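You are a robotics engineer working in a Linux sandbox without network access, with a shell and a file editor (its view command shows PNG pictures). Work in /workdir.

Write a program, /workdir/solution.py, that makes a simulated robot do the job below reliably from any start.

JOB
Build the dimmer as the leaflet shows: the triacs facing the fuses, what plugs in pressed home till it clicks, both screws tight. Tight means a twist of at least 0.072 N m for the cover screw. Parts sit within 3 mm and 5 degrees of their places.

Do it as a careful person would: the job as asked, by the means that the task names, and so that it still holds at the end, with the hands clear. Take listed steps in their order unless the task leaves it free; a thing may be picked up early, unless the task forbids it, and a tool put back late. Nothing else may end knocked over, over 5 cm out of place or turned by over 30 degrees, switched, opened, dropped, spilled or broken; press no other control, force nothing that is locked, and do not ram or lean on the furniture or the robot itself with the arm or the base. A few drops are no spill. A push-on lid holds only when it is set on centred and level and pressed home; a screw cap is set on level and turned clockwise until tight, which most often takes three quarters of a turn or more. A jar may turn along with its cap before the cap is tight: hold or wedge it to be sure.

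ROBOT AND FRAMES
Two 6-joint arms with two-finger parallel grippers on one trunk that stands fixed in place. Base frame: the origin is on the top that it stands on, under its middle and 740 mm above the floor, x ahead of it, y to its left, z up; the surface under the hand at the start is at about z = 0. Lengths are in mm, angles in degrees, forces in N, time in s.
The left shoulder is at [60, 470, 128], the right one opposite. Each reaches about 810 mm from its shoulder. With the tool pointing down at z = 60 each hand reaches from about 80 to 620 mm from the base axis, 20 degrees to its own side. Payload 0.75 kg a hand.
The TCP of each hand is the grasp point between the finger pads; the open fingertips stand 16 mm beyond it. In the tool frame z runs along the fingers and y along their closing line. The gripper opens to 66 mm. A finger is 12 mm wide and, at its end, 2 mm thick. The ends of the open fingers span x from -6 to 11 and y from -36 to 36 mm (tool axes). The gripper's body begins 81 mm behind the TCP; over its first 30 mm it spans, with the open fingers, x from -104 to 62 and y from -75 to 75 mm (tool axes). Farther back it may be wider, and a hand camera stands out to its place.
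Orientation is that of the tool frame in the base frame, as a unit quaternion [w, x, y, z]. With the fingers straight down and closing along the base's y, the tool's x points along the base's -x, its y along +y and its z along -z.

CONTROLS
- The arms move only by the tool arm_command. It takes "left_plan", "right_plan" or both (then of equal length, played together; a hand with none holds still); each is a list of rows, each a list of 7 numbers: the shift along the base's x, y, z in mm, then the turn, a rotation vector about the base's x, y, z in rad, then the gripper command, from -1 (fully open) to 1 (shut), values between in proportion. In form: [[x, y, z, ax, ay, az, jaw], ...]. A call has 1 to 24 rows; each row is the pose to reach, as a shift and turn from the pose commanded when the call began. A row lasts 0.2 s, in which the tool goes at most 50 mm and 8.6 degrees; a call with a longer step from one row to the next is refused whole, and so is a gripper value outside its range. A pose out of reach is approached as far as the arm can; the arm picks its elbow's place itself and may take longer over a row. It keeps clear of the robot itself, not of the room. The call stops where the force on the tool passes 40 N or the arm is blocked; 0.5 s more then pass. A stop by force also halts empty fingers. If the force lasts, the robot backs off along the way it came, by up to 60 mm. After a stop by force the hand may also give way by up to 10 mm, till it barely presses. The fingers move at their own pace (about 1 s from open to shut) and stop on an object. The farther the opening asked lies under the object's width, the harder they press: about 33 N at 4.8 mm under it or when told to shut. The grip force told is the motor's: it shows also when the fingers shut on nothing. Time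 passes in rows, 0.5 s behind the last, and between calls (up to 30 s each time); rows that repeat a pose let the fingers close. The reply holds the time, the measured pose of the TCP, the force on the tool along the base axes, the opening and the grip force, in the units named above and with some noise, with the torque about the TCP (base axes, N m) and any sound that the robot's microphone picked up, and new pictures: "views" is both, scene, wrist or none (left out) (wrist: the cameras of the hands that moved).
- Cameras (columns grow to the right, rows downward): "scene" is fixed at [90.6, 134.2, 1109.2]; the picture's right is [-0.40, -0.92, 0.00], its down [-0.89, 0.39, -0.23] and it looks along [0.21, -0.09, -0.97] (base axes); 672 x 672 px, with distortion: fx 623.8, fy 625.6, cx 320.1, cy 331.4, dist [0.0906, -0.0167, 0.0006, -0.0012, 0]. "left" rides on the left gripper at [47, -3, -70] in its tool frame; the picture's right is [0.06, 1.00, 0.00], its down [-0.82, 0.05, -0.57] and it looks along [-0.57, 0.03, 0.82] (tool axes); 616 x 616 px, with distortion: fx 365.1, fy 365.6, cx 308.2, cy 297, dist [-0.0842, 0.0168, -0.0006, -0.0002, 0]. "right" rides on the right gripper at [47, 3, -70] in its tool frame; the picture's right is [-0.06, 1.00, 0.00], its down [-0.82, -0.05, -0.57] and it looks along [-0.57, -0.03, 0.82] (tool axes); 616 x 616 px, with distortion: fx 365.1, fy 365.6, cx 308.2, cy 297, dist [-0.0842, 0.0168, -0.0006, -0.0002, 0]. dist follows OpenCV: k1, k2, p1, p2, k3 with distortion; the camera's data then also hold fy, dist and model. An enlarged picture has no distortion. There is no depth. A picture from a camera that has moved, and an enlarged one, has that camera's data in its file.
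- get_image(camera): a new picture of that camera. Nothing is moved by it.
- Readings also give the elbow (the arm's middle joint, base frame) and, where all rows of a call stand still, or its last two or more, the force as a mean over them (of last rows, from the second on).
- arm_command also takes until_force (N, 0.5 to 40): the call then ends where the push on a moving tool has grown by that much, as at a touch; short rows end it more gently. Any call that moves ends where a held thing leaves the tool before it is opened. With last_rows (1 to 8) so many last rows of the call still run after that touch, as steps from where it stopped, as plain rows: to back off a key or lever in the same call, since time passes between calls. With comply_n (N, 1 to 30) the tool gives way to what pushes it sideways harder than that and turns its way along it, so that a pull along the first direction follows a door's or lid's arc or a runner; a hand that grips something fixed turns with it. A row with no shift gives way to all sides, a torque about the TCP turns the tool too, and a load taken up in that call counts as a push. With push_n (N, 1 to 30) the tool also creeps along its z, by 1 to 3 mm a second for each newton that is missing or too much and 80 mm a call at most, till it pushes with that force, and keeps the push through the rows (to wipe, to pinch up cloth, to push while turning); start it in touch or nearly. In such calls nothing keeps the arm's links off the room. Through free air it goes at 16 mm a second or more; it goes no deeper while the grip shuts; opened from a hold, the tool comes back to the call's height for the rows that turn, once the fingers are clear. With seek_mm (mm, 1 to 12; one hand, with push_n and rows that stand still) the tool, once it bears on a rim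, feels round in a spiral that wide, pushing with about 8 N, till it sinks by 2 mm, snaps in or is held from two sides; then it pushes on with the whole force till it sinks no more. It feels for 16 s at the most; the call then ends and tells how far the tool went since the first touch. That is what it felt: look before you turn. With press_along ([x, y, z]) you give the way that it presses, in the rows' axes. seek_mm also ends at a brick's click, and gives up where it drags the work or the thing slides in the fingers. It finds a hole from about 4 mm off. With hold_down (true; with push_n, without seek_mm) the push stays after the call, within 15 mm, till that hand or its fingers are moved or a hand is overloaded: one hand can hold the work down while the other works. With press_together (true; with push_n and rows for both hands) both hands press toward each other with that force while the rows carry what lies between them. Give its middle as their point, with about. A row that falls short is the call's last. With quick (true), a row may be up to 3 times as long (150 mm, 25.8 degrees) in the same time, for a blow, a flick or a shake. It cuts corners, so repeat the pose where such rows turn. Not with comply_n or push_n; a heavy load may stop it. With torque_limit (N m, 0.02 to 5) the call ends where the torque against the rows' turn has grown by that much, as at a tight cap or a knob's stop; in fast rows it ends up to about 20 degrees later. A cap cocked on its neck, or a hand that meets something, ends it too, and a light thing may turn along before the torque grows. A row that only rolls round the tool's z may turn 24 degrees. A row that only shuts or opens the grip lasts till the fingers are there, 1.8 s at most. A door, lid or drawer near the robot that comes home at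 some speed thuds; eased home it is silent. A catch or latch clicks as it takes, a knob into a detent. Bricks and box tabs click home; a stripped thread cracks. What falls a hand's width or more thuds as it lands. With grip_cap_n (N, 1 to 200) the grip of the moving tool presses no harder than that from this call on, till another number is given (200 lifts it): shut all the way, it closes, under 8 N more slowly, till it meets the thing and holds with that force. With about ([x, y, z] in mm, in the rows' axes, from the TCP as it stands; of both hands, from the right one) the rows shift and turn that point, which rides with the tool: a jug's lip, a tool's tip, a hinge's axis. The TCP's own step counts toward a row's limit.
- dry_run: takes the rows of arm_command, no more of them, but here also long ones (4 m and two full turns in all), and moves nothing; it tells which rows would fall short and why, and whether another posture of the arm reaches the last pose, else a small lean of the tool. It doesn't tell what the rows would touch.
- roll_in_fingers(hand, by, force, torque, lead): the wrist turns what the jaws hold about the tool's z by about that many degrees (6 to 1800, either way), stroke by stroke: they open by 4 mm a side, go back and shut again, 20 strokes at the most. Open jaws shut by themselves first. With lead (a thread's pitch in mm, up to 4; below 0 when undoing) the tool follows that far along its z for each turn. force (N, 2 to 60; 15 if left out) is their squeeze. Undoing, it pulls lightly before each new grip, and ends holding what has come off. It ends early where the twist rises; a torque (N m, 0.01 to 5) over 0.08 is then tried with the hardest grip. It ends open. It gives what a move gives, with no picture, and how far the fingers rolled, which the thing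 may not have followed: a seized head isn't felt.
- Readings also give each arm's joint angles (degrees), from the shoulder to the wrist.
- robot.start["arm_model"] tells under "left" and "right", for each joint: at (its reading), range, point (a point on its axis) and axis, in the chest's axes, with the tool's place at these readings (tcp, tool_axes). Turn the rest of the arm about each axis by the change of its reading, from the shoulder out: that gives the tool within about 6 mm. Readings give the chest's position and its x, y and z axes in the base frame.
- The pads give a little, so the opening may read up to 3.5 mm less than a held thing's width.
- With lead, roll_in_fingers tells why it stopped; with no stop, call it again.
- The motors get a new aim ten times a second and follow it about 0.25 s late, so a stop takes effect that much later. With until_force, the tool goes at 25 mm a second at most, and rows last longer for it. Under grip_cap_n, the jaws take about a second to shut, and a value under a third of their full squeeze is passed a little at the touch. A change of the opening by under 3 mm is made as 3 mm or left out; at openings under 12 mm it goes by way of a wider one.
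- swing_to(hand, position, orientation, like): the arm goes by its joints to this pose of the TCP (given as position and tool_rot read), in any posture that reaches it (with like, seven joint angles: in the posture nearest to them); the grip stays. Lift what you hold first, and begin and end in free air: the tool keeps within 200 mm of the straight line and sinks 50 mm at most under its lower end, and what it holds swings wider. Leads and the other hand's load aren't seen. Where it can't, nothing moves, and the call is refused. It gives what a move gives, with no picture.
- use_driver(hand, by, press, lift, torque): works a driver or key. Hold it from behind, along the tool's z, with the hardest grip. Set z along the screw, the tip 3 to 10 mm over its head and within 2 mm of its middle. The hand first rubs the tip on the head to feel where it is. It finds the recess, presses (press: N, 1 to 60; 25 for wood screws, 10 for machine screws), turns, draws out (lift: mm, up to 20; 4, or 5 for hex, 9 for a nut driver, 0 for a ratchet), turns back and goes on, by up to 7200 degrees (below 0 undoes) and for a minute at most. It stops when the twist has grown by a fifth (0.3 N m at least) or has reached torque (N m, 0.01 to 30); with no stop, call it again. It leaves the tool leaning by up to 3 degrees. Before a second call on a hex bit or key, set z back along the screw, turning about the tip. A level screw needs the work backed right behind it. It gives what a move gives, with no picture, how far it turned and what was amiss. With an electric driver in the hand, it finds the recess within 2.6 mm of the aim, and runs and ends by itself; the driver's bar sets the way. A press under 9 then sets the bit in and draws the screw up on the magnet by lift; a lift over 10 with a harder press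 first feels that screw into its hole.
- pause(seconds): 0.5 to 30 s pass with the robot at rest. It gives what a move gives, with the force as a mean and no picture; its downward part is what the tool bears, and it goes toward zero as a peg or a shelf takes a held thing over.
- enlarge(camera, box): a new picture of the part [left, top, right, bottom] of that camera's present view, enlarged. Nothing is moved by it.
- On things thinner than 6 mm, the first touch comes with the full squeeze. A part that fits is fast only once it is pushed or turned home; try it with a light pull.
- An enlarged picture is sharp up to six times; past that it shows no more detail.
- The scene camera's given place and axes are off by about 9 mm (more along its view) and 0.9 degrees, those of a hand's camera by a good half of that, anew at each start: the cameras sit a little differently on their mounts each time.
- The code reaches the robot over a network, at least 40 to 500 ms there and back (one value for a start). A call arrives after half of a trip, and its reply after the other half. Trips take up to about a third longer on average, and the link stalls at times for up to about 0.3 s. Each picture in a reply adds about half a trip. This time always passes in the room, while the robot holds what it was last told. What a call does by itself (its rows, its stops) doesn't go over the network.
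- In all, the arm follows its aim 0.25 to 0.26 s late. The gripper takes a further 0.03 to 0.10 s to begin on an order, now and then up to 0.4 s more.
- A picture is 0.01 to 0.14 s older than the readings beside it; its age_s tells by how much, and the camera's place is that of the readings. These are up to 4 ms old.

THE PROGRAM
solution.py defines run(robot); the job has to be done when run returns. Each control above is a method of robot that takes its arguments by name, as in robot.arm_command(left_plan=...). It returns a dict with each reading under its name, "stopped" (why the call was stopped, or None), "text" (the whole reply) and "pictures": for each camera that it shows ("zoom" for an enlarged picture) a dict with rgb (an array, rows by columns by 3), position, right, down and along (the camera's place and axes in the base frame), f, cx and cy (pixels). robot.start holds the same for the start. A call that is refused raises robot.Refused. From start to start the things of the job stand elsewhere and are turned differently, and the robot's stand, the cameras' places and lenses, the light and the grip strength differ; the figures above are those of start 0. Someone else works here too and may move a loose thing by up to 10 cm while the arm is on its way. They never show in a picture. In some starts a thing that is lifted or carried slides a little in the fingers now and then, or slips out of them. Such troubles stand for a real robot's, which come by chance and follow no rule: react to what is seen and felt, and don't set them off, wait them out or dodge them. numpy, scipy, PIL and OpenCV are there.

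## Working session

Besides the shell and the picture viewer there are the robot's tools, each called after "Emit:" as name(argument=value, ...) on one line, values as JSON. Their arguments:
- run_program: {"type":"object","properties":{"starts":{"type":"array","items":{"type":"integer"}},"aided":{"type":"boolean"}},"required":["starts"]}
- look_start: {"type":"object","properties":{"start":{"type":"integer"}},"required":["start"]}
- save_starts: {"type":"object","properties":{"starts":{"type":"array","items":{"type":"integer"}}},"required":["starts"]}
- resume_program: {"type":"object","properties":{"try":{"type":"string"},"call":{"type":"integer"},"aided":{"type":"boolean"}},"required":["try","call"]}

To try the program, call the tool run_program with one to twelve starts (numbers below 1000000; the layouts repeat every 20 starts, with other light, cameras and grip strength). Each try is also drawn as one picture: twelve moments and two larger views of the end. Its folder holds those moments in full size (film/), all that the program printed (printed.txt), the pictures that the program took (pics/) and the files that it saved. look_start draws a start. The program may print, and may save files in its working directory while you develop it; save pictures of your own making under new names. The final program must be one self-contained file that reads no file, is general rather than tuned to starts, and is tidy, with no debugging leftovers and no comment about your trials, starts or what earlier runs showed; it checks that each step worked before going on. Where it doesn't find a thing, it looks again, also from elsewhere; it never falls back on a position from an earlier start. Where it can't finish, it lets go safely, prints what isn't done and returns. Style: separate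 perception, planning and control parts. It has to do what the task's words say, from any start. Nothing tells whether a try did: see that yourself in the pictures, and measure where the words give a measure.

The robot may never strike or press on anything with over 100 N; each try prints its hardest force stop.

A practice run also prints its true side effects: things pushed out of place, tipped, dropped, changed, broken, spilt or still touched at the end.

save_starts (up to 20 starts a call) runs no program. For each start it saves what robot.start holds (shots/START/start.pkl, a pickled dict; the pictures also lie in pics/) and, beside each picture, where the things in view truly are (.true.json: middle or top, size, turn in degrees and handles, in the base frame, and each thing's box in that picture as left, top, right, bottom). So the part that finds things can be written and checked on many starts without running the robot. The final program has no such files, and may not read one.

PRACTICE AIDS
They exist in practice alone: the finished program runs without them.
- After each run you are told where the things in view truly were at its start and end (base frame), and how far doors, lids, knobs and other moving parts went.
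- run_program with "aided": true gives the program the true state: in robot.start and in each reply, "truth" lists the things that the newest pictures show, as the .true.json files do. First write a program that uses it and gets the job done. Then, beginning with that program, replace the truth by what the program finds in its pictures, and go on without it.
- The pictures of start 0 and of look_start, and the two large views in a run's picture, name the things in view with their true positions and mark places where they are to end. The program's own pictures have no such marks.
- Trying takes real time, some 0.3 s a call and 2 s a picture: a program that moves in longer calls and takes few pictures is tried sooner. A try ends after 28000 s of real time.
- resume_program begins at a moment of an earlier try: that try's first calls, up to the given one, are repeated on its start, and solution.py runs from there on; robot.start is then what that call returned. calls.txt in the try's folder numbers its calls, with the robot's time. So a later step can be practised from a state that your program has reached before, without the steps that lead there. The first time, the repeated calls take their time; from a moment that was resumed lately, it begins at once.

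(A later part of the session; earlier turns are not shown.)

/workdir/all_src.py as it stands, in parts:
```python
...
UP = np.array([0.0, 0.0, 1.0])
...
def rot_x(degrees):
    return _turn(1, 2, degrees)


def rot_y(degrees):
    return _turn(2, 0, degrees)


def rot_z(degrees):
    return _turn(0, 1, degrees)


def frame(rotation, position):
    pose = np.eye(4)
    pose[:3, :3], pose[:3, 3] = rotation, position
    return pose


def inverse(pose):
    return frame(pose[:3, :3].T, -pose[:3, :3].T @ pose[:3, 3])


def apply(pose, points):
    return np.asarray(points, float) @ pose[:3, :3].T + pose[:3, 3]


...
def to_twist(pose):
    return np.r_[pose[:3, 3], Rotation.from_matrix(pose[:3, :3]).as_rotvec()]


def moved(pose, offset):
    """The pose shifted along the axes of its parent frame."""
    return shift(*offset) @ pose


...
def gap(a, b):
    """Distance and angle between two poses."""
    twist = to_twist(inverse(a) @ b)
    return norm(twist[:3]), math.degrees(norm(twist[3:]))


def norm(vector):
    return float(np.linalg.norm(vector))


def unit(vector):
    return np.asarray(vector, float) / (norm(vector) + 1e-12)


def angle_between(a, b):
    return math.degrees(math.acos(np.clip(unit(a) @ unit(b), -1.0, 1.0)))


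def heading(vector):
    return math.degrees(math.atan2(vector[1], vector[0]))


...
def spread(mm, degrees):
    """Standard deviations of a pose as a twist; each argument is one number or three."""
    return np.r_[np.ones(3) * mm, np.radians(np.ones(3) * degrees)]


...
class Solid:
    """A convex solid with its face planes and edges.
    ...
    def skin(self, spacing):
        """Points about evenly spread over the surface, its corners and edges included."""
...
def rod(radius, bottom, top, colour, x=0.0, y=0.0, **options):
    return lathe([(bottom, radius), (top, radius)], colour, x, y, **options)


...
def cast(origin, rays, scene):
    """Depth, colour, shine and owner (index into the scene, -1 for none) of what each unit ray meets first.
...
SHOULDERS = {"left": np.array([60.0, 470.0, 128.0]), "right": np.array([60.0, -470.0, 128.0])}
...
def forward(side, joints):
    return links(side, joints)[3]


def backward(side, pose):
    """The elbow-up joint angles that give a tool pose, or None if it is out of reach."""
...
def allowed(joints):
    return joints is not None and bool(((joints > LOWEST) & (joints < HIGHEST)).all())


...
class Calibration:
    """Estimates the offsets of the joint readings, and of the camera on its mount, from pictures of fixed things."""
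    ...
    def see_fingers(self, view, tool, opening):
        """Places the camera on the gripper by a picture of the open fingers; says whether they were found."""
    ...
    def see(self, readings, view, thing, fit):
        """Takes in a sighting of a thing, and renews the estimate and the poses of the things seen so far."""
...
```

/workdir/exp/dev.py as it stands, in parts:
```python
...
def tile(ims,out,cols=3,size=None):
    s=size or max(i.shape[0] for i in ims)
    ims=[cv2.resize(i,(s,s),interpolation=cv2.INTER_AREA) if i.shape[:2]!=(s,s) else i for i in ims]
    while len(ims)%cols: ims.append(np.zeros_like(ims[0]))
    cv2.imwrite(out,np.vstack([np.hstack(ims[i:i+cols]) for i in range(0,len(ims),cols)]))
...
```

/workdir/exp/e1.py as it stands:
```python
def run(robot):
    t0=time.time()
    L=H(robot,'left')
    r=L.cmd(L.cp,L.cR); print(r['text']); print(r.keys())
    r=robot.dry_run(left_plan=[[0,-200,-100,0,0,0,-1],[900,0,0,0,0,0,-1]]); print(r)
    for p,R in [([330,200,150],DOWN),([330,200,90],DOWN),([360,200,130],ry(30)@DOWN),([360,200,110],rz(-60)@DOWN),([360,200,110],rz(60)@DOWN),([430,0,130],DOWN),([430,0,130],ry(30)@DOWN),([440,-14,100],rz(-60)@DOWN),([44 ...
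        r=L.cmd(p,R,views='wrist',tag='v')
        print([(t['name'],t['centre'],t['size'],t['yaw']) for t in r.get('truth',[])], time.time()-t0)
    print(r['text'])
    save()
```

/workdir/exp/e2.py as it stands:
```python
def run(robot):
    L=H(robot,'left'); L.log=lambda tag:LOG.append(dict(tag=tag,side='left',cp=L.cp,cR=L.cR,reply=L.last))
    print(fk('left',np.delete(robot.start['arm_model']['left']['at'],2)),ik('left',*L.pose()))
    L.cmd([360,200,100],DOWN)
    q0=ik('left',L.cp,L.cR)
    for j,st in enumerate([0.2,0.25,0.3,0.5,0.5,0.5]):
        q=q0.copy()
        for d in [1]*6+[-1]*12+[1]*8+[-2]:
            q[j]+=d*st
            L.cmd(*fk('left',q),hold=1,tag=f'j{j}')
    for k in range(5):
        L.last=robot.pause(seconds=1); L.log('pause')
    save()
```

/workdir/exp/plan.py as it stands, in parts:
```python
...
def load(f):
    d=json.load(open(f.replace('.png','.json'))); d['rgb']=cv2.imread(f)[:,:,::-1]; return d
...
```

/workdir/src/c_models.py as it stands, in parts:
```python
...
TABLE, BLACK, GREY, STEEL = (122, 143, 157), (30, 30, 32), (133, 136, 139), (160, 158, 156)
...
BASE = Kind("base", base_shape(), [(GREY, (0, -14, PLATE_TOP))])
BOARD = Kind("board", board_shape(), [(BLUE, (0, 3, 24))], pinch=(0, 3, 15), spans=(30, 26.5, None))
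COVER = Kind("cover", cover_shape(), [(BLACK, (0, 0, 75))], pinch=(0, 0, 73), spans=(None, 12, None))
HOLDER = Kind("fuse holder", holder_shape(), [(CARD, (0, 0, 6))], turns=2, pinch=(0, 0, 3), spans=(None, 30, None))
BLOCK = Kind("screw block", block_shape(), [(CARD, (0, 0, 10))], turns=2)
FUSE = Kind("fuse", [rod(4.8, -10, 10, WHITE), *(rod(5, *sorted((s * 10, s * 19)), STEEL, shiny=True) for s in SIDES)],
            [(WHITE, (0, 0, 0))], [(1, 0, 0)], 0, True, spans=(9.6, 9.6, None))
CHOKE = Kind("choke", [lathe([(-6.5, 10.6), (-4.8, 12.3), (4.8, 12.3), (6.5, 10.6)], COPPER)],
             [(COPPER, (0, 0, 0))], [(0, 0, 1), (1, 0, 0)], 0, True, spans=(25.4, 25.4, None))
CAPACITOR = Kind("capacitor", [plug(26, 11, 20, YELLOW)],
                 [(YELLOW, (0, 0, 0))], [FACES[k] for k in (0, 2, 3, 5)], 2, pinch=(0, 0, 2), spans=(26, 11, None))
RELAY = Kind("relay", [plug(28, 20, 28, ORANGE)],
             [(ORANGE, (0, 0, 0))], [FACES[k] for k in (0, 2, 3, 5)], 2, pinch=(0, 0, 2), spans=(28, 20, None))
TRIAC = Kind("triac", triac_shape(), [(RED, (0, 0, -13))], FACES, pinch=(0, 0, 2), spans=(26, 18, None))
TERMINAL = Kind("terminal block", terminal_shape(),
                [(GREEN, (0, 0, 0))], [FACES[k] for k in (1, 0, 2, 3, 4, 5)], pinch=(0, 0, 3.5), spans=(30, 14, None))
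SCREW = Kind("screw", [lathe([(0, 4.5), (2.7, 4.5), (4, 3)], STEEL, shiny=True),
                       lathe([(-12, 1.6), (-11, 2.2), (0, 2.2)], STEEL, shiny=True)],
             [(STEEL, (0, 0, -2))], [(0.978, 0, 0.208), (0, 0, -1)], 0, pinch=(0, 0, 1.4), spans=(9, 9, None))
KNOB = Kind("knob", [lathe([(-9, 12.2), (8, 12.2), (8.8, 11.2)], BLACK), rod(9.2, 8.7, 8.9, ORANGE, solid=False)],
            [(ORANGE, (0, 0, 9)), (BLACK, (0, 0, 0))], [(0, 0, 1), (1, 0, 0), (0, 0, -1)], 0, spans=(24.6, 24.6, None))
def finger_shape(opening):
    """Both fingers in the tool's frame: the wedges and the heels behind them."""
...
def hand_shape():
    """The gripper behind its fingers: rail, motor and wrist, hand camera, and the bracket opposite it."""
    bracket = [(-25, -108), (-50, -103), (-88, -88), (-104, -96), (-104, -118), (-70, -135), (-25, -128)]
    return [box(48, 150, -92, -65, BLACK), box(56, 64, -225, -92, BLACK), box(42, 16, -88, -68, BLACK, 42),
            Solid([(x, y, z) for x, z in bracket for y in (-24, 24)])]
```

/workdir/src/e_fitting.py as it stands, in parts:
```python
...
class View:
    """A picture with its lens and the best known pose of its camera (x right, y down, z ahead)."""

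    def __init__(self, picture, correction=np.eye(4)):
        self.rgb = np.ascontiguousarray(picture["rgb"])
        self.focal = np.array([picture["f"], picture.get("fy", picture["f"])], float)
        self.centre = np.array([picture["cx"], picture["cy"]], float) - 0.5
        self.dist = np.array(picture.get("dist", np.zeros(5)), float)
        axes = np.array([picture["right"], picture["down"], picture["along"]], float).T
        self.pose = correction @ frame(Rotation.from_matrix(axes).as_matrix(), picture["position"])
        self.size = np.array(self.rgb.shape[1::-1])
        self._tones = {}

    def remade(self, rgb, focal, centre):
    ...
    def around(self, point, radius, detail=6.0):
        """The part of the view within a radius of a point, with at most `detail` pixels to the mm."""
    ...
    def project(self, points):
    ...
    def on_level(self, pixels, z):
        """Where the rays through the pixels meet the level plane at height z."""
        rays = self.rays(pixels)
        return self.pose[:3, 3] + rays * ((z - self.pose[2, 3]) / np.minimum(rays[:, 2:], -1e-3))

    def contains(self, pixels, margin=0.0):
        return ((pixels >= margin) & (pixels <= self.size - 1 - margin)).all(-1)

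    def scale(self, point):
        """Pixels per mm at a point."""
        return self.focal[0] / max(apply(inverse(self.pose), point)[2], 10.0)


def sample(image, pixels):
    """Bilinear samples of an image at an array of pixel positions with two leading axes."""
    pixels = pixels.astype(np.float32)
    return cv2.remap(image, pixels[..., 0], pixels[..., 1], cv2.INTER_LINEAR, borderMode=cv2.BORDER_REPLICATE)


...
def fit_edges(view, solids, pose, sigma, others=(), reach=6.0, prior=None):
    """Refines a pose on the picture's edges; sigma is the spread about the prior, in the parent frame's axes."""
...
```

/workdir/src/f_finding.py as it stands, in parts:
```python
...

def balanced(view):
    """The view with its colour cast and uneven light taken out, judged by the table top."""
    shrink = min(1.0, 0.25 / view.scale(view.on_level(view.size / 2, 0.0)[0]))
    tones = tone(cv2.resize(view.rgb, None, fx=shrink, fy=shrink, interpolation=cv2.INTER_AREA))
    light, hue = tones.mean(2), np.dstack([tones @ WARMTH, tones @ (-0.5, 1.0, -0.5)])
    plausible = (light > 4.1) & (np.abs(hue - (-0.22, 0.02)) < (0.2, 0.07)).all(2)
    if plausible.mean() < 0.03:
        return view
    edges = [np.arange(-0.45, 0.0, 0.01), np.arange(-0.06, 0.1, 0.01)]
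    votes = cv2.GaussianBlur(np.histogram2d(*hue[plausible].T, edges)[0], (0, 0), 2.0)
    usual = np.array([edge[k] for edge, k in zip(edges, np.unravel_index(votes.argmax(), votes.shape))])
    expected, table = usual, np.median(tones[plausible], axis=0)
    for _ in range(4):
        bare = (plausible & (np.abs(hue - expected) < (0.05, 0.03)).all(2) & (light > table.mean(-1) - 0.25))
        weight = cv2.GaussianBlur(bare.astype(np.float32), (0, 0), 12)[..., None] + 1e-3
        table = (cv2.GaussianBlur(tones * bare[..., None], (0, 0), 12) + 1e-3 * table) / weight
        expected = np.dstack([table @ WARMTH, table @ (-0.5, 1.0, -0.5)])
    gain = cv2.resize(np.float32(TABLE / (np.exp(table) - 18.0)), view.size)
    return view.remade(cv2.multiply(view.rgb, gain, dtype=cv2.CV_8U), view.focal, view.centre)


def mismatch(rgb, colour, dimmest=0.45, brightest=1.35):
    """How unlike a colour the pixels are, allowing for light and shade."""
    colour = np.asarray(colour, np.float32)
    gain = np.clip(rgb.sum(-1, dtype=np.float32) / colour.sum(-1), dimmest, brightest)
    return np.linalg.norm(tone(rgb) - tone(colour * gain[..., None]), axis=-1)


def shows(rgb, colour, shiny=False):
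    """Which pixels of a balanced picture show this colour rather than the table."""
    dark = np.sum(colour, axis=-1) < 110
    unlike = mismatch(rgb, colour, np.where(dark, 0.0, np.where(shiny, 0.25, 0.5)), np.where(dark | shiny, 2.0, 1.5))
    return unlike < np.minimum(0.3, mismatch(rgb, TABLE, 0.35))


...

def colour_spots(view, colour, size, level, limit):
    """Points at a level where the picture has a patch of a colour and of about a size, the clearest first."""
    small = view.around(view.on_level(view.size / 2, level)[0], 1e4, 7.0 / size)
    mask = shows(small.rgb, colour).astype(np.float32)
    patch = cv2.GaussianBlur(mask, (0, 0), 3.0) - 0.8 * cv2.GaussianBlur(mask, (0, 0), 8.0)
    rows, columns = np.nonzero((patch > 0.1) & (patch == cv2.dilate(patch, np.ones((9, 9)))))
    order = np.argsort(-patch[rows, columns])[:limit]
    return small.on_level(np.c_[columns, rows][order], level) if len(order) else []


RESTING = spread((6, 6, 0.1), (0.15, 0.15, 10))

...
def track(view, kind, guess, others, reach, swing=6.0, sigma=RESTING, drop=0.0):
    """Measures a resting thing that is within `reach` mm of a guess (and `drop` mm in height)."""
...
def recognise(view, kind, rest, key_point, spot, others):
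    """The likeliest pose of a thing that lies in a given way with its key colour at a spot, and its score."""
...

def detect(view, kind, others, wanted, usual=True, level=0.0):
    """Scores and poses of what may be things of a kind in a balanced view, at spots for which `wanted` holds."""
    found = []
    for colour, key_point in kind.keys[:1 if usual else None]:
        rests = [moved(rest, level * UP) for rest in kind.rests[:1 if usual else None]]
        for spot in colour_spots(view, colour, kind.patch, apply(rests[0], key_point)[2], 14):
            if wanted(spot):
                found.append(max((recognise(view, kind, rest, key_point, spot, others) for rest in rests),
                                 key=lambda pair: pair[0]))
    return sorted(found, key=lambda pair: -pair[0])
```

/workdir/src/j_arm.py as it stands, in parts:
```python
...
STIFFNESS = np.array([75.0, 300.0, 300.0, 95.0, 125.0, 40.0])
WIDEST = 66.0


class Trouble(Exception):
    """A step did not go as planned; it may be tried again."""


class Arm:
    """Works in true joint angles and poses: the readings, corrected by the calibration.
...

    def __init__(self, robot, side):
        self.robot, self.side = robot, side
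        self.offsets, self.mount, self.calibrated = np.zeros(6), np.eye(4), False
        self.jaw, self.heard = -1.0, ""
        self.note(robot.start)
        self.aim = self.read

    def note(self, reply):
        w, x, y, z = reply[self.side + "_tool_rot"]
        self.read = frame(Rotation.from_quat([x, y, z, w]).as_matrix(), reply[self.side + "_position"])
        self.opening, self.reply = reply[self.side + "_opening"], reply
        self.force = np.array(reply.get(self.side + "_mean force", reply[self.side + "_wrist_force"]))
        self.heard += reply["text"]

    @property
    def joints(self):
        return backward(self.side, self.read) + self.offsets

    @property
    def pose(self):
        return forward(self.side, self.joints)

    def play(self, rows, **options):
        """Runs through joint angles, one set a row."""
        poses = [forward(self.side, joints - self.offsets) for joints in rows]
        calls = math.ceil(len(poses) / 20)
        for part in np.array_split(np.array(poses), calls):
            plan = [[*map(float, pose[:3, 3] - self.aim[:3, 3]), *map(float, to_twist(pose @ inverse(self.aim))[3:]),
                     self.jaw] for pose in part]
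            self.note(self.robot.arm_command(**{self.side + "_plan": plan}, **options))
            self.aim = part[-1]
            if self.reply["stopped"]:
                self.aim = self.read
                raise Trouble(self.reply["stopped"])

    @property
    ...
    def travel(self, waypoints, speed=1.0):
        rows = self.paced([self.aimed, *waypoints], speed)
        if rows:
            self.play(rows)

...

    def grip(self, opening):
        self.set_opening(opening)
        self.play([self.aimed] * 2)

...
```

```bash
cd /workdir && python3 - <<'E'
s=open('src/f_finding.py').read()
a=s.index('def colour_spots'); b=s.index('RESTING =')
s=s[:a]+'''def colour_spots(view, colour, size):
    """Rays to where the picture has a patch of a colour and of about a size, the clearest first."""
    small = view.around(view.on_level(view.size / 2, 0.0)[0], 1e4, 7.0 / size)
    mask = shows(small.rgb, colour).astype(np.float32)
    patch = cv2.GaussianBlur(mask, (0, 0), 3.0) - 0.8 * cv2.GaussianBlur(mask, (0, 0), 8.0)
    rows, columns = np.nonzero((patch > 0.1) & (patch == cv2.dilate(patch, np.ones((9, 9)))))
    order = np.argsort(-patch[rows, columns])[:150]
    return small.rays(np.c_[columns, rows][order]) if len(order) else np.zeros((0, 3))


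'''+s[b:]
a=s.index('def detect(')
s=s[:a]+'''def strange_spots(view, kind, colour, height, others):
    """Where a colour shows that the known things don't account for: each a point and the level under it."""
    eye, rays = view.pose[:3, 3], colour_spots(view, colour, kind.patch)
    depth, behind, shiny, owner = cast(eye, rays, others)
    accounted = (owner >= 0) & (shows(behind, colour) | shiny)
    for ray, distance in zip(rays[~accounted], depth[~accounted]):
        for level in [0.0] + [level for level in [eye[2] + distance * ray[2]] if 0 < level < 70]:
            spot = eye + ray * (level + height - eye[2]) / min(ray[2], -1e-3)
            if ray[2] < -0.5 and distance > 120 and ((spot[:2] > WORK_AREA[0]) & (spot[:2] < WORK_AREA[1])).all():
                yield spot, level


def detect(view, kind, others, usual=True):
    """Scores and poses of what may be further things of a kind in a balanced view, the likeliest first."""
    found, count = [], 1 if usual else None
    for colour, key_point in kind.keys[:count]:
        spots = strange_spots(view, kind, colour, apply(kind.rests[0], key_point)[2], others)
        for spot, level in itertools.islice(spots, 8):
            found += [recognise(view, kind, moved(rest, level * UP), key_point, spot, others) for rest in kind.rests[:count]]
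    return sorted(found, key=lambda pair: -pair[0])


'''
s=s.replace('''

def balanced''','''
WORK_AREA = np.array([[-20.0, -380.0], [660.0, 640.0]])


def balanced''',1)
open('src/f_finding.py','w').write(s)
s=open('src/e_fitting.py').read()
s=s.replace('''    """A picture with its lens and the best known pose of its camera (x right, y down, z ahead)."""

    def __init__(self, picture, correction=np.eye(4)):
        self.rgb = np.ascontiguousarray(picture["rgb"])
''','''    """A picture with its lens, the best known pose of its camera (x right, y down, z ahead) and the fingers in it."""

    def __init__(self, picture, correction=np.eye(4), fingers=()):
        self.rgb, self.fingers = np.ascontiguousarray(picture["rgb"]), list(fingers)
''')
open('src/e_fitting.py','w').write(s)
E
head -12 src/f_finding.py
cat > src/h_world.py <<'E'
# ======================================================================================
# Perception, part 4: what is known to be on the table
# ======================================================================================

STOCK = {BASE: 1, BOARD: 1, COVER: 1, HOLDER: 1, BLOCK: 1, FUSE: 2, CHOKE: 2, CAPACITOR: 2, RELAY: 1, TRIAC: 2,
         TERMINAL: 2, SCREW: 2, KNOB: 2}
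GRID_CORNER, GRID_SIZE, CELL = np.array([-200, -720]), np.array([1000, 1480]), 4


class Thing:
    """A thing and its pose; one that is held or fitted rides on its carrier."""

    def __init__(self, kind, pose):
        self.kind, self.carrier, self.local = kind, None, pose

    @property
    def pose(self):
        return self.local if self.carrier is None else self.carrier.pose @ self.local

    @pose.setter
    def pose(self, pose):
        self.local = pose if self.carrier is None else inverse(self.carrier.pose) @ pose

    def ride(self, carrier):
        pose, self.carrier = self.pose, carrier
        self.pose = pose


class World:
    """The things recognised so far, and the cells of the table that are known to bear nothing else."""

    def __init__(self):
        self.things = []
        self.bare = np.zeros(GRID_SIZE // CELL, bool)

    def all_of(self, kind):
        return [thing for thing in self.things if thing.kind is kind]

    def missing(self, kind):
        return len(self.all_of(kind)) < STOCK[kind]

    def scene(self, view, *left_out):
        """What a view should show, apart from some things."""
        return [(thing.kind.solids, thing.pose) for thing in self.things if thing not in left_out] + view.fingers

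    def note_bare(self, view):
        """Marks the cells at which a balanced view shows the table or a known thing."""
        cells = np.dstack([*(np.indices(self.bare.shape) + 0.5) * CELL + GRID_CORNER[:, None, None], 0.0 * self.bare])
        eye, pixels = view.pose[:3, 3], view.project(cells)
        distance = np.linalg.norm(cells - eye, axis=-1)
        seen = view.contains(pixels, 2) & (eye[2] > 0.7 * distance) & (apply(inverse(view.pose), cells)[..., 2] > 0)
        self.bare |= seen & (mismatch(sample(view.rgb, pixels), TABLE, 0.3) < 0.13)
        seen &= ~self.bare
        scene = self.scene(view)
        owner = cast(eye, (cells[seen] - eye) / distance[seen][:, None], scene)[3]
        self.bare[seen] = (owner >= 0) & (owner < len(scene) - len(view.fingers))

    def strange_heights(self):
        """How high whatever else there is may rise, judged by its breadth; one value a mm."""
        strange = cv2.morphologyEx(np.uint8(~self.bare), cv2.MORPH_OPEN, np.ones((2, 2), np.uint8))
        inside = cv2.distanceTransform(strange, cv2.DIST_L2, 3) * CELL
        heights = np.where(inside > 0, np.minimum(6 + 1.5 * inside, 100), 0)
        return np.kron(heights, np.ones((CELL, CELL))).astype(np.float32)


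E
cat > src/i_planning.py <<'E'
# ======================================================================================
# Planning, part 1: room for the hand
# ======================================================================================

class Probe:
    """Points on the hand and its load, in the tool's frame; those far from the fingertips want more room."""

    FINGER = np.vstack([solid.skin(spacing) for solid, spacing in zip(finger_shape(0)[2:], (2.5, 6))])
    BODY = np.vstack([solid.skin(9) for solid in hand_shape()])

    def __init__(self, opening, load=None):
        finger = self.FINGER + (0, opening / 2, 0)
        points = np.vstack([finger, finger * (1, -1, 1), self.BODY])
        far = 16 - points[:, 2]
        if load is not None:
            points = np.vstack([points, apply(load.local, load.kind.skin)])
            far = np.r_[far, np.zeros(len(load.kind.skin))]
        self.points, self.grades, self.lifts = points, np.searchsorted((25, 60), far), 0.5 + 0.05 * far

    def lowest(self, tool):
        return (self.points @ tool[2, :3]).min() + tool[2, 3]


class Terrain:
    """The height of everything that one arm has to keep off, grown sideways by a series of margins."""

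    MARGINS = (1, 2, 4, 7, 11)

    def __init__(self, world, arm, *left_out):
        outlines = [apply(thing.pose, solid.points) for thing in world.things for solid in thing.kind.solids
                    if solid.solid and thing not in left_out]
        outlines += [solid.points for solid in arm.fixtures()]
        heights = np.zeros(GRID_SIZE, np.float32)
        for points in sorted(outlines, key=lambda points: points[:, 2].max()):
            corners = cv2.convexHull(np.int32((points[:, 1::-1] - GRID_CORNER[::-1] - 0.5) * 16))
            cv2.fillConvexPoly(heights, corners, float(points[:, 2].max()), shift=4)
        heights = np.maximum(heights, world.strange_heights())
        self.layers = np.array([cv2.dilate(heights, cv2.getStructuringElement(cv2.MORPH_ELLIPSE, (2 * r + 1, 2 * r + 1)))
                                for r in self.MARGINS])

    def under(self, points, grades):
        cells = np.clip(points[:, :2] - GRID_CORNER, 0, GRID_SIZE - 1).astype(int)
        return self.layers[grades, cells[:, 0], cells[:, 1]]

    def clearance(self, probe, tool, extra=0):
        """How far the hand could sink at a pose; `extra` (0 to 2) asks for wider margins."""
        points = apply(tool, probe.points)
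        return (points[:, 2] - probe.lifts - self.under(points, probe.grades + extra)).min()


def hoisted(arm, probe, joints, level):
    """Joint angles that lift the hand and its load above a level, as straight up as the arm's reach lets them."""
    tool = forward(arm.side, joints)
    rise, outward = level - probe.lowest(tool), unit((tool[:3, 3] - SHOULDERS[arm.side]) * (1, 1, 0))
    if rise <= 0:
        return joints
    for share in (0.0, -0.15, 0.15, -0.3, 0.3, -0.5, 0.5, -0.8, 0.8):
        higher = arm.reach(moved(tool, rise * (UP + share * outward)))
        if higher is not None:
            return higher
    return None


def route(arm, terrain, probe, start, goal):
    """Waypoints in joint space: up, over and down, no higher than needed."""

    def clearances(a, b, extra):
        shares = np.linspace(0, 1, 2 + int(np.abs(b - a).max() / 2.0))
        return np.array([terrain.clearance(probe, forward(arm.side, a + (b - a) * share), extra) for share in shares])

    def rises_freely(low, high):
        room = clearances(low, high, 0)
        return room.min() >= min(room[0], 0.0) - 0.5

    for level in (30, 55, 80, 105, 130, 160, 200):
        first, second = hoisted(arm, probe, start, level), hoisted(arm, probe, goal, level)
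        if (first is not None and second is not None and clearances(first, second, 2).min() > 14
                and rises_freely(start, first) and rises_freely(goal, second)):
            return [first, second, goal]
    raise Trouble("no free way")


def posture(side, point, out, aside, roll):
    """An orientation of the tool over a point: leaning outward and aside, and rolled about its fingers."""
    return rot_z(heading(point - SHOULDERS[side])) @ rot_x(aside) @ rot_y(-out) @ rot_z(roll) @ rot_y(180)


def viewpoints(arm, terrain, point, distance):
    """Joint angles at which the hand camera sees a point from a distance, each with its line of sight."""
    probe, found = Probe(WIDEST), []
    for angles in itertools.product((-15, 0, 15, 30, 45, 60), (-25, 0, 25), range(-150, 151, 30)):
        turn = posture(arm.side, point, *angles)
        camera = turn @ arm.calibration.mount @ arm.calibration.told
        sight = camera[:3, :3] @ unit((0, -0.25, 1))
        tool = moved(turn, point - distance * sight - camera[:3, 3])
        joints = arm.reach(tool)
        if joints is not None and terrain.clearance(probe, tool, 2) > 20:
            found.append((joints, sight))
    return found


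E
python3 - <<'E'
s=open('/workdir/src/j_arm.py').read()
a=s.index('    def __init__(self, robot, side):'); b=s.index('    def note(')
s=s[:a]+'''    def __init__(self, robot, side):
        self.robot, self.side = robot, side
        self.jaw, self.heard, self.load, self.partner = -1.0, "", None, None
        self.note(robot.start)
        self.aim = self.read
        self.calibration = Calibration(side, inverse(self.read) @ View(robot.start["pictures"][side]).pose)
        self.home = self.joints

    @property
    def offsets(self):
        return self.calibration.offsets

    def fixtures(self):
        """The parts of the robot that this arm must keep off: the camera's post, both feet and the other arm."""
        solids = [rod(58, 0, 30, BLACK), rod(26, 0, 1000, BLACK)]
        for x, y, _ in SHOULDERS.values():
            solids += [rod(100, 0, 25, BLACK, x, y), rod(62, 0, 200, BLACK, x, y)]
        other = [SHOULDERS[self.partner.side], self.partner.pose[:3, 3]]
        return solids + [Solid(np.vstack([rod(110, 0, 1000, BLACK, x, y).points for x, y, _ in other]))]

    def reach(self, pose):
        """Joint angles for a pose of the tool, or None if they aren't well within the arm's range."""
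        joints = backward(self.side, pose)
        return joints if joints is not None and allowed(joints - self.offsets) else None

'''+s[b:]
s=s.replace('''            if self.reply["stopped"]:
                self.aim = self.read
                raise Trouble(self.reply["stopped"])
''','''            if self.reply["stopped"] or gap(self.aim, self.read)[0] > 35:
                self.aim = self.read
                raise Trouble(self.reply["stopped"] or "the arm fell short")
''')
a=s.index('    @property\n    def correction')
s=s[:a]+'''    def view(self, picture):
        correction = self.pose @ self.calibration.mount @ inverse(self.read)
        return View(picture, correction, [(finger_shape(self.opening), self.pose)])

    def look(self):
        reply = self.robot.get_image(camera=self.side)
        self.note(reply)
        return self.view(reply["pictures"][self.side])

    def look_closely(self, view, point, radius):
        """An enlarged picture of the surroundings of a point, which must show in the present view."""
        half = float(np.clip(radius * view.scale(point), view.size[0] / 12, view.size[0] / 2 - 1))
        x, y = map(float, np.clip(view.project(point), half, view.size - half))
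        reply = self.robot.enlarge(camera=self.side, box=[x - half, y - half, x + half, y + half])
        return self.view(reply["pictures"]["zoom"])


'''
open('/workdir/src/j_arm.py','w').write(s)
E
grep -n "get_image\|enlarge" -A3 exp/e1.py exp/e2.py | head -30; cat runs/002_start0/printed.txt | head -60
```

```text
# ======================================================================================
# Perception, part 2: finding things on the table
# ======================================================================================
WORK_AREA = np.array([[-20.0, -380.0], [660.0, 640.0]])


def balanced(view):
    """The view with its colour cast and uneven light taken out, judged by the table top."""
    shrink = min(1.0, 0.25 / view.scale(view.on_level(view.size / 2, 0.0)[0]))
    tones = tone(cv2.resize(view.rgb, None, fx=shrink, fy=shrink, interpolation=cv2.INTER_AREA))
    light, hue = tones.mean(2), np.dstack([tones @ WARMTH, tones @ (-0.5, 1.0, -0.5)])
    plausible = (light > 4.1) & (np.abs(hue - (-0.22, 0.02)) < (0.2, 0.07)).all(2)
['Refused', 'start']
Refused x
start x
[{'name': 'dimmer board', 'centre': [445.0, -14.0, 31.0], 'size': [178.0, 126.0, 62.0], 'yaw': 86.0, 'tilt': 0, 'foot_top_z': [0.0, 62.0]}, {'name': 'ring choke', 'centre': [222.0, 264.0, 7.0], 'size': [26.0, 25.0, 13.0], 'yaw': -60.0, 'tilt': 0, 'foot_top_z': [0.0, 13.0]}, {'name': 'ring choke', 'centre': [210.0, 330.0, 7.0], 'size': [26.0, 25.0, 13.0], 'yaw': -109.0, 'tilt': 0, 'foot_top_z': [0.0, 13.0]}, {'name': 'dimmer cover', 'centre': [462.0, 466.0, 41.0], 'size': [196.0, 144.0, 81.0], 'yaw': -88.0, 'tilt': 0, 'foot_top_z': [0.0, 81.0]}, {'name': 'cartridge fuse', 'centre': [310.0, 454.0, 11.0], 'size': [38.0, 10.0, 10.0], 'yaw': -84.0, 'tilt': 6, 'foot_top_z': [5.0, 17.0]}, {'name':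 'triac module', 'centre': [217.0, 506.0, 9.0], 'size': [26.0, 18.0, 34.0], 'yaw': -43.0, 'tilt': 90, 'foot_top_z': [0.0, 18.0]}, {'name': 'yellow capacitor', 'centre': [203.0, 120.0, 6.0], 'size': [26.0, 11.0, 20.0], 'yaw': 137.0, 'tilt': 90, 'foot_top_z': [0.0, 11.0]}, {'name': 'terminal block', 'centre': [150.0, 230.0, 7.0], 'size': [30.0, 14.0, 21.0], 'yaw': 82.0, 'tilt': 90, 'foot_top_z': [0.0, 14.0]}, {'name': 'black knob', 'centre': [282.0, -33.0, 9.0], 'size': [25.0, 25.0, 18.0], 'yaw': 52.0, 'tilt': 0, 'foot_top_z': [0.0, 18.0]}, {'name': 'cover screw', 'centre': [398.0, 347.0, 3.0], 'size': [9.0, 9.0, 16.0], 'yaw': 127.0, 'tilt': 78, 'foot_top_z': [-4.0, 11.0]}, {'name': 'cartridge fuse', 'centre': [354.0, 459.0, 11.0], 'size': [38.0, 10.0, 10.0], 'yaw': -84.0, 'tilt': 6, 'foot_top_z': [5.0, 17.0]}, {'name': 'triac module', 'centre': [329.0, 383.0, 9.0], 'size': [26.0, 18.0, 34.0], 'yaw': -122.0, 'tilt': 90, 'foot_top_z': [0.0, 18.0]}, {'name': 'yellow capacitor', 'centre': [495.0, 327.0, 6.0], 'size': [26.0, 11.0, 20.0], 'yaw': -44.0, 'tilt': 90, 'foot_top_z': [0.0, 11.0]}, {'name': 'terminal block', 'centre': [126.0, 61.0, 7.0], 'size': [30.0, 14.0, 21.0], 'yaw': -120.0, 'tilt': 90, 'foot_top_z': [0.0, 14.0]}, {'name': 'black knob', 'centre': [299.0, 58.0, 9.0], 'size': [25.0, 25.0, 18.0], 'yaw': -83.0, 'tilt': 0, 'foot_top_z': [0.0, 18.0]}, {'name': 'cover screw', 'centre': [484.0, 275.0, 3.0], 'size': [9.0, 9.0, 16.0], 'yaw': 21.0, 'tilt': 78, 'foot_top_z': [-4.0, 11.0]}]
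2.37 times; it has an f, cx and cy of its own
{'position': array([  90.6,  134.2, 1109.2]), 'right': array([-0.3985, -0.9172,  0.    ]), 'down': array([-0.8927,  0.3878, -0.2294]), 'along': array([ 0.2104, -0.0914, -0.9733]), 'f': 1475.4, 'cx': 740.5, 'cy': 675.2, 'age_s': 0.121, 'rgb': (672, 672, 3)}
```

```bash
cd /workdir && python3 - <<'E'
import pickle
d=pickle.load(open('shots/0/start.pkl','rb'))
print(d['left_tool_rot'],d['left_position'],d['left_joint angles'],{k:v for k,v in d['pictures']['left'].items() if k!='rgb'})
E
cat runs/017_start20/pics/*.json | head -c 600; ls runs/017_start20/pics | head -5; du -sh runs; df -h /workdir | tail -1
```

```text
[-0.006, 0.001, 1.0, 0.001] [369.8, 410.7, 267.7] [10.8, -7.5, 0.0, 91.0, 0.1, 97.3, 10.7] {'position': array([322.6, 407.7, 338.1]), 'right': array([-0.0586,  0.9983,  0.0036]), 'down': array([0.8232, 0.0462, 0.5659]), 'along': array([ 0.5648,  0.0362, -0.8244]), 'f': 365.1, 'cx': 308.2, 'cy': 297.0, 'fy': 365.6, 'dist': array([-0.0842,  0.0168, -0.0006, -0.0002,  0.    ]), 'model': 'radial', 'age_s': 0.105}
{"position": [289.2, 371.3, 377.9], "right": [-0.0577, 0.9983, 0.0013], "down": [0.8229, 0.0469, 0.5663], "along": [0.5654, 0.0337, -0.8242], "f": 365.1, "cx": 308.2, "cy": 297.0, "fy": 365.6, "dist": [-0.0842, 0.0168, -0.0006, -0.0002, 0], "model": "radial", "age_s": 0.016}{"position": [349.0, -465.5, 274.4], "right": [0.0571, 0.9984, 0.0006], "down": [0.8246, -0.0475, 0.5637], "along": [0.5628, -0.0317, -0.826], "f": 365.1, "cx": 308.2, "cy": 297.0, "fy": 365.6, "dist": [-0.0842, 0.0168, -0.0006, -0.0002, 0], "model": "radial", "age_s": 0.02}{"position": [-29.8, -280.0, 1399.5], "right": [0.000_left.json
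000_left.png
000_right.json
000_right.png
000_scene.json
597M	runs
/dev/vda        252G  2.3G   79G   3% /
```

```bash
cd /workdir && sed -i '3a\\' src/f_finding.py && python3 - <<'E'
s=open('/workdir/src/j_arm.py').read()
a=s.index('    def view(self, picture):'); b=s.index('    def look_closely')
s=s[:a]+'''    def view(self, picture):
        view = View(picture)
        self.read = view.pose @ inverse(self.calibration.told)
        view.pose, view.fingers = self.camera, [(finger_shape(self.opening), self.pose)]
        return view

    def look(self):
        return self.view(self.robot.get_image(camera=self.side)["pictures"][self.side])

'''+s[b:]
s=s.replace('''    def play(self''','''    @property
    def camera(self):
        return self.calibration.camera(self.joints - self.offsets)

    def play(self''')
open('/workdir/src/j_arm.py','w').write(s)
s=open('/workdir/src/e_fitting.py').read()
s=s.replace('''    def __init__(self, picture, correction=np.eye(4), fingers=()):
        self.rgb, self.fingers = np.ascontiguousarray(picture["rgb"]), list(fingers)
''','''    def __init__(self, picture):
        self.rgb, self.fingers = np.ascontiguousarray(picture["rgb"]), []
''').replace('self.pose = correction @ frame(','self.pose = frame(')
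open('/workdir/src/e_fitting.py','w').write(s)
E
cat > src/k_looking.py <<'E'
# ======================================================================================
# Control, part 2: looking about
# ======================================================================================

ROUGHLY = spread(15, 4)


class Lookout:
    """Moves the hand cameras about to calibrate the arms and to keep the world up to date."""

    def __init__(self, robot):
        self.robot, self.world = robot, World()
        self.left, self.right = Arm(robot, "left"), Arm(robot, "right")
        self.left.partner, self.right.partner = self.right, self.left

    def go(self, arm, joints):
        """Takes the hand, with whatever it holds, to some joint angles."""
        probe = Probe(max(arm.opening, arm.wanted_opening), arm.load)
        arm.travel(route(arm, Terrain(self.world, arm, arm.load), probe, arm.aimed, joints))

    def look_from(self, arm, joints):
        self.go(arm, joints)
        arm.play([arm.aimed])
        return arm.look()

    def look_at(self, arm, point, distance, sight=-UP):
        """A view of a point, from as near a line of sight as is handy."""
        options = viewpoints(arm, Terrain(self.world, arm, arm.load), point, distance)
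        if not options:
            raise Trouble("no place to look from")
        return self.look_from(arm, min(options, key=lambda option: angle_between(option[1], sight)
                                       + 0.12 * np.abs(option[0] - arm.aimed).max())[0])

    def find_base(self):
        """Finds the base roughly, by the scene camera; if need be with the left arm swung out of its way."""
        for swing in (0, 70, -35):
            self.left.travel([self.left.home + (swing, 0, 0, 0, 0, 0)])
            view = balanced(View(self.robot.get_image(camera="scene")["pictures"]["scene"]))
            for score, pose in detect(view, BASE, [])[:1]:
                if score > 0.5:
                    return Thing(BASE, pose)
        raise Trouble("the base is not to be seen")

    def calibrate(self, arm, thing, count):
        """Looks at a thing in postures as unlike as can be, to learn where the arm truly is."""
        calibration, used = arm.calibration, []
        options = viewpoints(arm, Terrain(self.world, arm), thing.pose[:3, 3], 255)
        options = [(joints, angle_between(sight, -UP)) for joints, sight in options if sight[2] < -0.62]
        for _ in range(2 * count):
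            if len(calibration.sightings) >= count or len(used) >= len(options):
                break
            used.append(max(options, key=lambda option: min((norm((option[0] - other) * (1, 1, 1, 1, 1, 0.45))
                                                             for other in used), default=0.0) - 0.6 * option[1])[0])
            view = self.look_from(arm, used[-1])
            if calibration.fingers is None and calibration.see_fingers(view, arm.pose, arm.opening):
                view.pose = arm.camera
            others, first = self.world.scene(view, thing), not calibration.sightings
            fit = track(view, thing.kind, thing.pose, others, 64 if first else 16, 8, ROUGHLY, 16 if first else 4)
            for reach in (6, 4):
                fit = fit_edges(view, thing.kind.solids, fit.pose, ROUGHLY, others, reach)
            if fit.quality > 0.45 and calibration.fingers is not None:
                calibration.see(arm.joints - arm.offsets, view, thing, fit)
        if len(calibration.sightings) < 3:
            raise Trouble(f"the {arm.side} arm can't make out the {thing.kind.name}")

    def sweep(self, offset=0.0):
        """Views that cover the work area."""
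        views = []
        for row, y in enumerate(np.arange(480 - offset, -200, -190)):
            for x in (np.array([170.0, 330.0, 490.0]) - offset / 2)[::(-1) ** row]:
                try:
                    views.append(balanced(self.look_at(self.left, np.array([x, y, 0.0]), 280)))
                except Trouble:
                    continue
        return views


E
python3 - <<'E'
s=open('/workdir/src/j_arm.py').read()
s=s.replace('''    def grip(self''','''    @property
    def wanted_opening(self):
        return (1 - self.jaw) * WIDEST / 2

    def grip(self''')
s=s.replace('''class Trouble(Exception):
    """A step did not go as planned; it may be tried again."""


''','').replace('WIDEST = 66.0\n','')
open('/workdir/src/j_arm.py','w').write(s)
s=open('/workdir/src/i_planning.py').read()
s=s.replace('''class Probe:''','''WIDEST = 66.0


class Trouble(Exception):
    """A step did not go as planned; it may be tried again."""


class Probe:''')
open('/workdir/src/i_planning.py','w').write(s)
E
cat > exp/harness.py <<'E'
# ---- dev harness ----
import pickle,time,traceback,os,sys
np.set_printoptions(precision=2,suppress=True,linewidth=170)
_log=open('log.txt','w')
_clock=[0.0,0]
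def P(*a): print('[%d|%.0f|%.0f]'%(_clock[1],_clock[0],time.process_time()),*a,file=_log,flush=True)
def tw(T):
    t=to_twist(T); return np.r_[t[:3],np.degrees(t[3:])]
def pack(v):
    return dict(rgb=cv2.imencode('.png',v.rgb)[1],focal=v.focal,centre=v.centre,dist=v.dist,pose=v.pose,fingers=[(f[1],2*abs(f[0][0].points[0,1])) for f in v.fingers])
class Spy:
    def __init__(s,robot): s._r=robot; s.start=robot.start; s.Refused=robot.Refused
    def __getattr__(s,name):
        def call(**kw):
            r=getattr(s._r,name)(**kw); _clock[1]+=1; _clock[0]=r.get('clock',_clock[0])
            extra=[l for l in r['text'].split('\n') if not l.startswith(('left_','right_','clock','chest'))]
            if extra and name not in('get_image','enlarge'): P(name,'|'.join(extra)[:400])
            return r
        return call
E
cat > exp/e13.py <<'E'
def run(robot):
    L=Lookout(Spy(robot))
    try:
        base=L.find_base(); P('scene',tw(base.pose)); L.world.things.append(base)
        L.calibrate(L.left,base,7); P('base',tw(base.pose),L.left.offsets,len(L.left.calibration.sightings))
        views=L.sweep(); P(len(views))
        c=L.left.calibration
        pickle.dump(dict(views=[pack(v) for v in views],base=base.pose,offsets=c.offsets,mount=c.mount,told=c.told),open('survey.pkl','wb'))
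    except Exception: P(traceback.format_exc())
E
./build exp/harness.py exp/e13.py
```

```text
(no output)
```

Emit:
run_program(starts=[0,1])

```text
start 0: the program ran to its end; ended at 113 s after 64 calls; force stops 0; side effects: none; picture: runs/018_start0/film.png
truly, at the start (base frame, mm): dimmer board middle [445.0, -14.0, 31.0], turned 86.0 degrees; ring choke middle [222.0, 264.0, 7.0], turned -60.0 degrees; ring choke middle [210.0, 330.0, 7.0], turned -109.0 degrees; dimmer cover middle [462.0, 466.0, 41.0], turned -88.0 degrees; cartridge fuse middle [310.0, 454.0, 11.0], turned -84.0 degrees; triac module middle [217.0, 506.0, 9.0], turned -43.0 degrees; yellow capacitor middle [203.0, 120.0, 6.0], turned 137.0 degrees; terminal block middle [150.0, 230.0, 7.0], turned 82.0 degrees; black knob middle [282.0, -33.0, 9.0], turned 52.0 degrees; cover screw middle [398.0, 347.0, 3.0], turned 127.0 degrees; cartridge fuse middle [354.0, 459.0, 11.0], turned -84.0 degrees; triac module middle [329.0, 383.0, 9.0], turned -122.0 degrees; yellow capacitor middle [495.0, 327.0, 6.0], turned -44.0 degrees; terminal block middle [126.0, 61.0, 7.0], turned -120.0 degrees; black knob middle [299.0, 58.0, 9.0], turned -83.0 degrees; cover screw middle [484.0, 275.0, 3.0], turned 21.0 degrees
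truly, at the end (base frame, mm): dimmer board middle [445.0, -14.0, 31.0], turned 86.0 degrees; ring choke middle [222.0, 264.0, 7.0], turned -60.0 degrees; ring choke middle [210.0, 330.0, 7.0], turned -109.0 degrees; dimmer cover middle [462.0, 466.0, 41.0], turned -88.0 degrees; cartridge fuse middle [310.0, 454.0, 11.0], turned -84.0 degrees; triac module middle [217.0, 506.0, 9.0], turned -43.0 degrees; yellow capacitor middle [203.0, 120.0, 6.0], turned 137.0 degrees; terminal block middle [150.0, 230.0, 7.0], turned 82.0 degrees; black knob middle [282.0, -33.0, 9.0], turned 52.0 degrees; cover screw middle [398.0, 347.0, 3.0], turned 127.0 degrees; cartridge fuse middle [354.0, 459.0, 11.0], turned -84.0 degrees; triac module middle [329.0, 383.0, 9.0], turned -122.0 degrees; yellow capacitor middle [495.0, 327.0, 6.0], turned -44.0 degrees; terminal block middle [126.0, 61.0, 7.0], turned -120.0 degrees; black knob middle [299.0, 58.0, 9.0], turned -83.0 degrees; cover screw middle [484.0, 275.0, 3.0], turned 21.0 degrees
solution.py:900: RuntimeWarning: overflow encountered in multiply
  inside = cv2.distanceTransform(strange, cv2.DIST_L2, 3) * CELL

start 1: the program ran to its end; ended at 107 s after 60 calls; force stops 0; side effects: none; picture: runs/018_start1/film.png
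truly, at the start (base frame, mm): dimmer board middle [496.0, -35.0, 31.0], turned -100.0 degrees; ring choke middle [362.0, 445.0, 7.0], turned 19.0 degrees; ring choke middle [199.0, 325.0, 7.0], turned -94.0 degrees; dimmer cover middle [471.0, 459.0, 41.0], turned -93.0 degrees; cartridge fuse middle [194.0, 506.0, 11.0], turned -90.0 degrees; triac module middle [195.0, 418.0, 9.0], turned -17.0 degrees; yellow capacitor middle [293.0, -78.0, 6.0], turned -26.0 degrees; terminal block middle [273.0, 24.0, 7.0], turned 66.0 degrees; black knob middle [192.0, 196.0, 9.0], turned -23.0 degrees; cover screw middle [383.0, 75.0, 3.0], turned 28.0 degrees; cartridge fuse middle [238.0, 506.0, 11.0], turned -90.0 degrees; triac module middle [192.0, 266.0, 9.0], turned -40.0 degrees; yellow capacitor middle [68.0, -76.0, 6.0], turned 10.0 degrees; terminal block middle [226.0, 100.0, 7.0], turned -112.0 degrees; black knob middle [373.0, -8.0, 9.0], turned -11.0 degrees; cover screw middle [467.0, 306.0, 3.0], turned 156.0 degrees
truly, at the end (base frame, mm): dimmer board middle [496.0, -35.0, 31.0], turned -100.0 degrees; ring choke middle [362.0, 445.0, 7.0], turned 19.0 degrees; ring choke middle [199.0, 325.0, 7.0], turned -94.0 degrees; dimmer cover middle [471.0, 459.0, 41.0], turned -93.0 degrees; cartridge fuse middle [194.0, 506.0, 11.0], turned -90.0 degrees; triac module middle [195.0, 418.0, 9.0], turned -17.0 degrees; yellow capacitor middle [293.0, -78.0, 6.0], turned -26.0 degrees; terminal block middle [273.0, 24.0, 7.0], turned 66.0 degrees; black knob middle [192.0, 196.0, 9.0], turned -23.0 degrees; cover screw middle [383.0, 75.0, 3.0], turned 28.0 degrees; cartridge fuse middle [238.0, 506.0, 11.0], turned -90.0 degrees; triac module middle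 [192.0, 266.0, 9.0], turned -40.0 degrees; yellow capacitor middle [68.0, -76.0, 6.0], turned 10.0 degrees; terminal block middle [226.0, 100.0, 7.0], turned -112.0 degrees; black knob middle [373.0, -8.0, 9.0], turned -11.0 degrees; cover screw middle [467.0, 306.0, 3.0], turned 156.0 degrees
solution.py:900: RuntimeWarning: overflow encountered in multiply
  inside = cv2.distanceTransform(strange, cv2.DIST_L2, 3) * CELL
```

```bash
cd /workdir && cat runs/018_start*/log.txt | cut -c1-220 | head -40; cat >> exp/dev.py <<'E'
def unpack(d):
    v=View.__new__(View); v.rgb=cv2.imdecode(d['rgb'],1); v.focal,v.centre,v.pose,v.dist,v._tones=d['focal'],d['centre'],d['pose'],d['dist'],{}
    v.size=np.array(v.rgb.shape[1::-1]); v.fingers=[(finger_shape(o),p) for p,o in d['fingers']]; return v
E
cat > /tmp/a.py <<'E'
from dev import *
d=pickle.load(open('runs/018_start1/survey.pkl','rb'))
tile([unpack(v).rgb[:,:,::-1] for v in d['views']],'/tmp/o.png',4,420)
E
./py /tmp/a.py
```

```text
[1|0|2] scene [355.21 213.34   0.    -0.01   0.01 -89.31]
[2|4|2] arm_command left joints allow a turn about the tool's z of: [240.0, -100.0]
[3|6|2] arm_command left joints allow a turn about the tool's z of: [240.0, -100.0]
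[5|11|3] arm_command left joints allow a turn about the tool's z of: [120.0, -220.0]
[6|16|3] arm_command left joints allow a turn about the tool's z of: [10.0, -330.0]
[7|17|3] arm_command left joints allow a turn about the tool's z of: [10.0, -330.0]
[9|21|4] arm_command left joints allow a turn about the tool's z of: [120.0, -220.0]
[10|25|4] arm_command left joints allow a turn about the tool's z of: [240.0, -110.0]
[11|28|4] arm_command left joints allow a turn about the tool's z of: [340.0, -10.0]
[12|29|4] arm_command left joints allow a turn about the tool's z of: [340.0, -10.0]
[14|34|4] arm_command left joints allow a turn about the tool's z of: [230.0, -120.0]
[15|38|4] arm_command left joints allow a turn about the tool's z of: [120.0, -220.0]
[16|41|4] arm_command left joints allow a turn about the tool's z of: [20.0, -330.0]
[17|42|4] arm_command left joints allow a turn about the tool's z of: [20.0, -330.0]
[19|47|5] arm_command left joints allow a turn about the tool's z of: [130.0, -210.0]
[20|48|5] arm_command left joints allow a turn about the tool's z of: [130.0, -210.0]
[22|53|5] arm_command left joints allow a turn about the tool's z of: [230.0, -110.0]
[23|57|5] arm_command left joints allow a turn about the tool's z of: [320.0, -20.0]
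[24|58|5] arm_command left joints allow a turn about the tool's z of: [320.0, -20.0]
[26|62|6] arm_command left joints allow a turn about the tool's z of: [220.0, -120.0]
[27|63|6] arm_command left joints allow a turn about the tool's z of: [220.0, -120.0]
[28|63|6] base [361.11 210.86   0.    -0.01   0.01 -90.55] [ 0.1   0.12 -0.15 -1.83  2.06 -1.22] 7
[29|67|7] arm_command left joints allow a turn about the tool's z of: [170.0, -170.0]
[30|68|7] arm_command left joints allow a turn about the tool's z of: [170.0, -170.0]
[32|71|7] arm_command left joints allow a turn about the tool's z of: [170.0, -170.0]
[33|72|7] arm_command left joints allow a turn about the tool's z of: [170.0, -170.0]
[35|74|7] arm_command left joints allow a turn about the tool's z of: [170.0, -170.0]
[36|76|7] arm_command left joints allow a turn about the tool's z of: [170.0, -170.0]
[38|78|7] arm_command left joints allow a turn about the tool's z of: [170.0, -170.0]
[39|79|7] arm_command left joints allow a turn about the tool's z of: [170.0, -170.0]
[41|82|8] arm_command left joints allow a turn about the tool's z of: [170.0, -170.0]
[42|83|8] arm_command left joints allow a turn about the tool's z of: [170.0, -170.0]
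[44|86|8] arm_command left joints allow a turn about the tool's z of: [170.0, -170.0]
[45|87|8] arm_command left joints allow a turn about the tool's z of: [170.0, -170.0]
[47|90|8] arm_command left joints allow a turn about the tool's z of: [170.0, -170.0]
[48|91|8] arm_command left joints allow a turn about the tool's z of: [170.0, -170.0]
[50|94|9] arm_command left joints allow a turn about the tool's z of: [170.0, -170.0]
[51|94|9] arm_command left joints allow a turn about the tool's z of: [170.0, -170.0]
[53|100|9] arm_command left joints allow a turn about the tool's z of: [60.0, -280.0]
[54|100|9] arm_command left joints allow a turn about the tool's z of: [60.0, -280.0]
```

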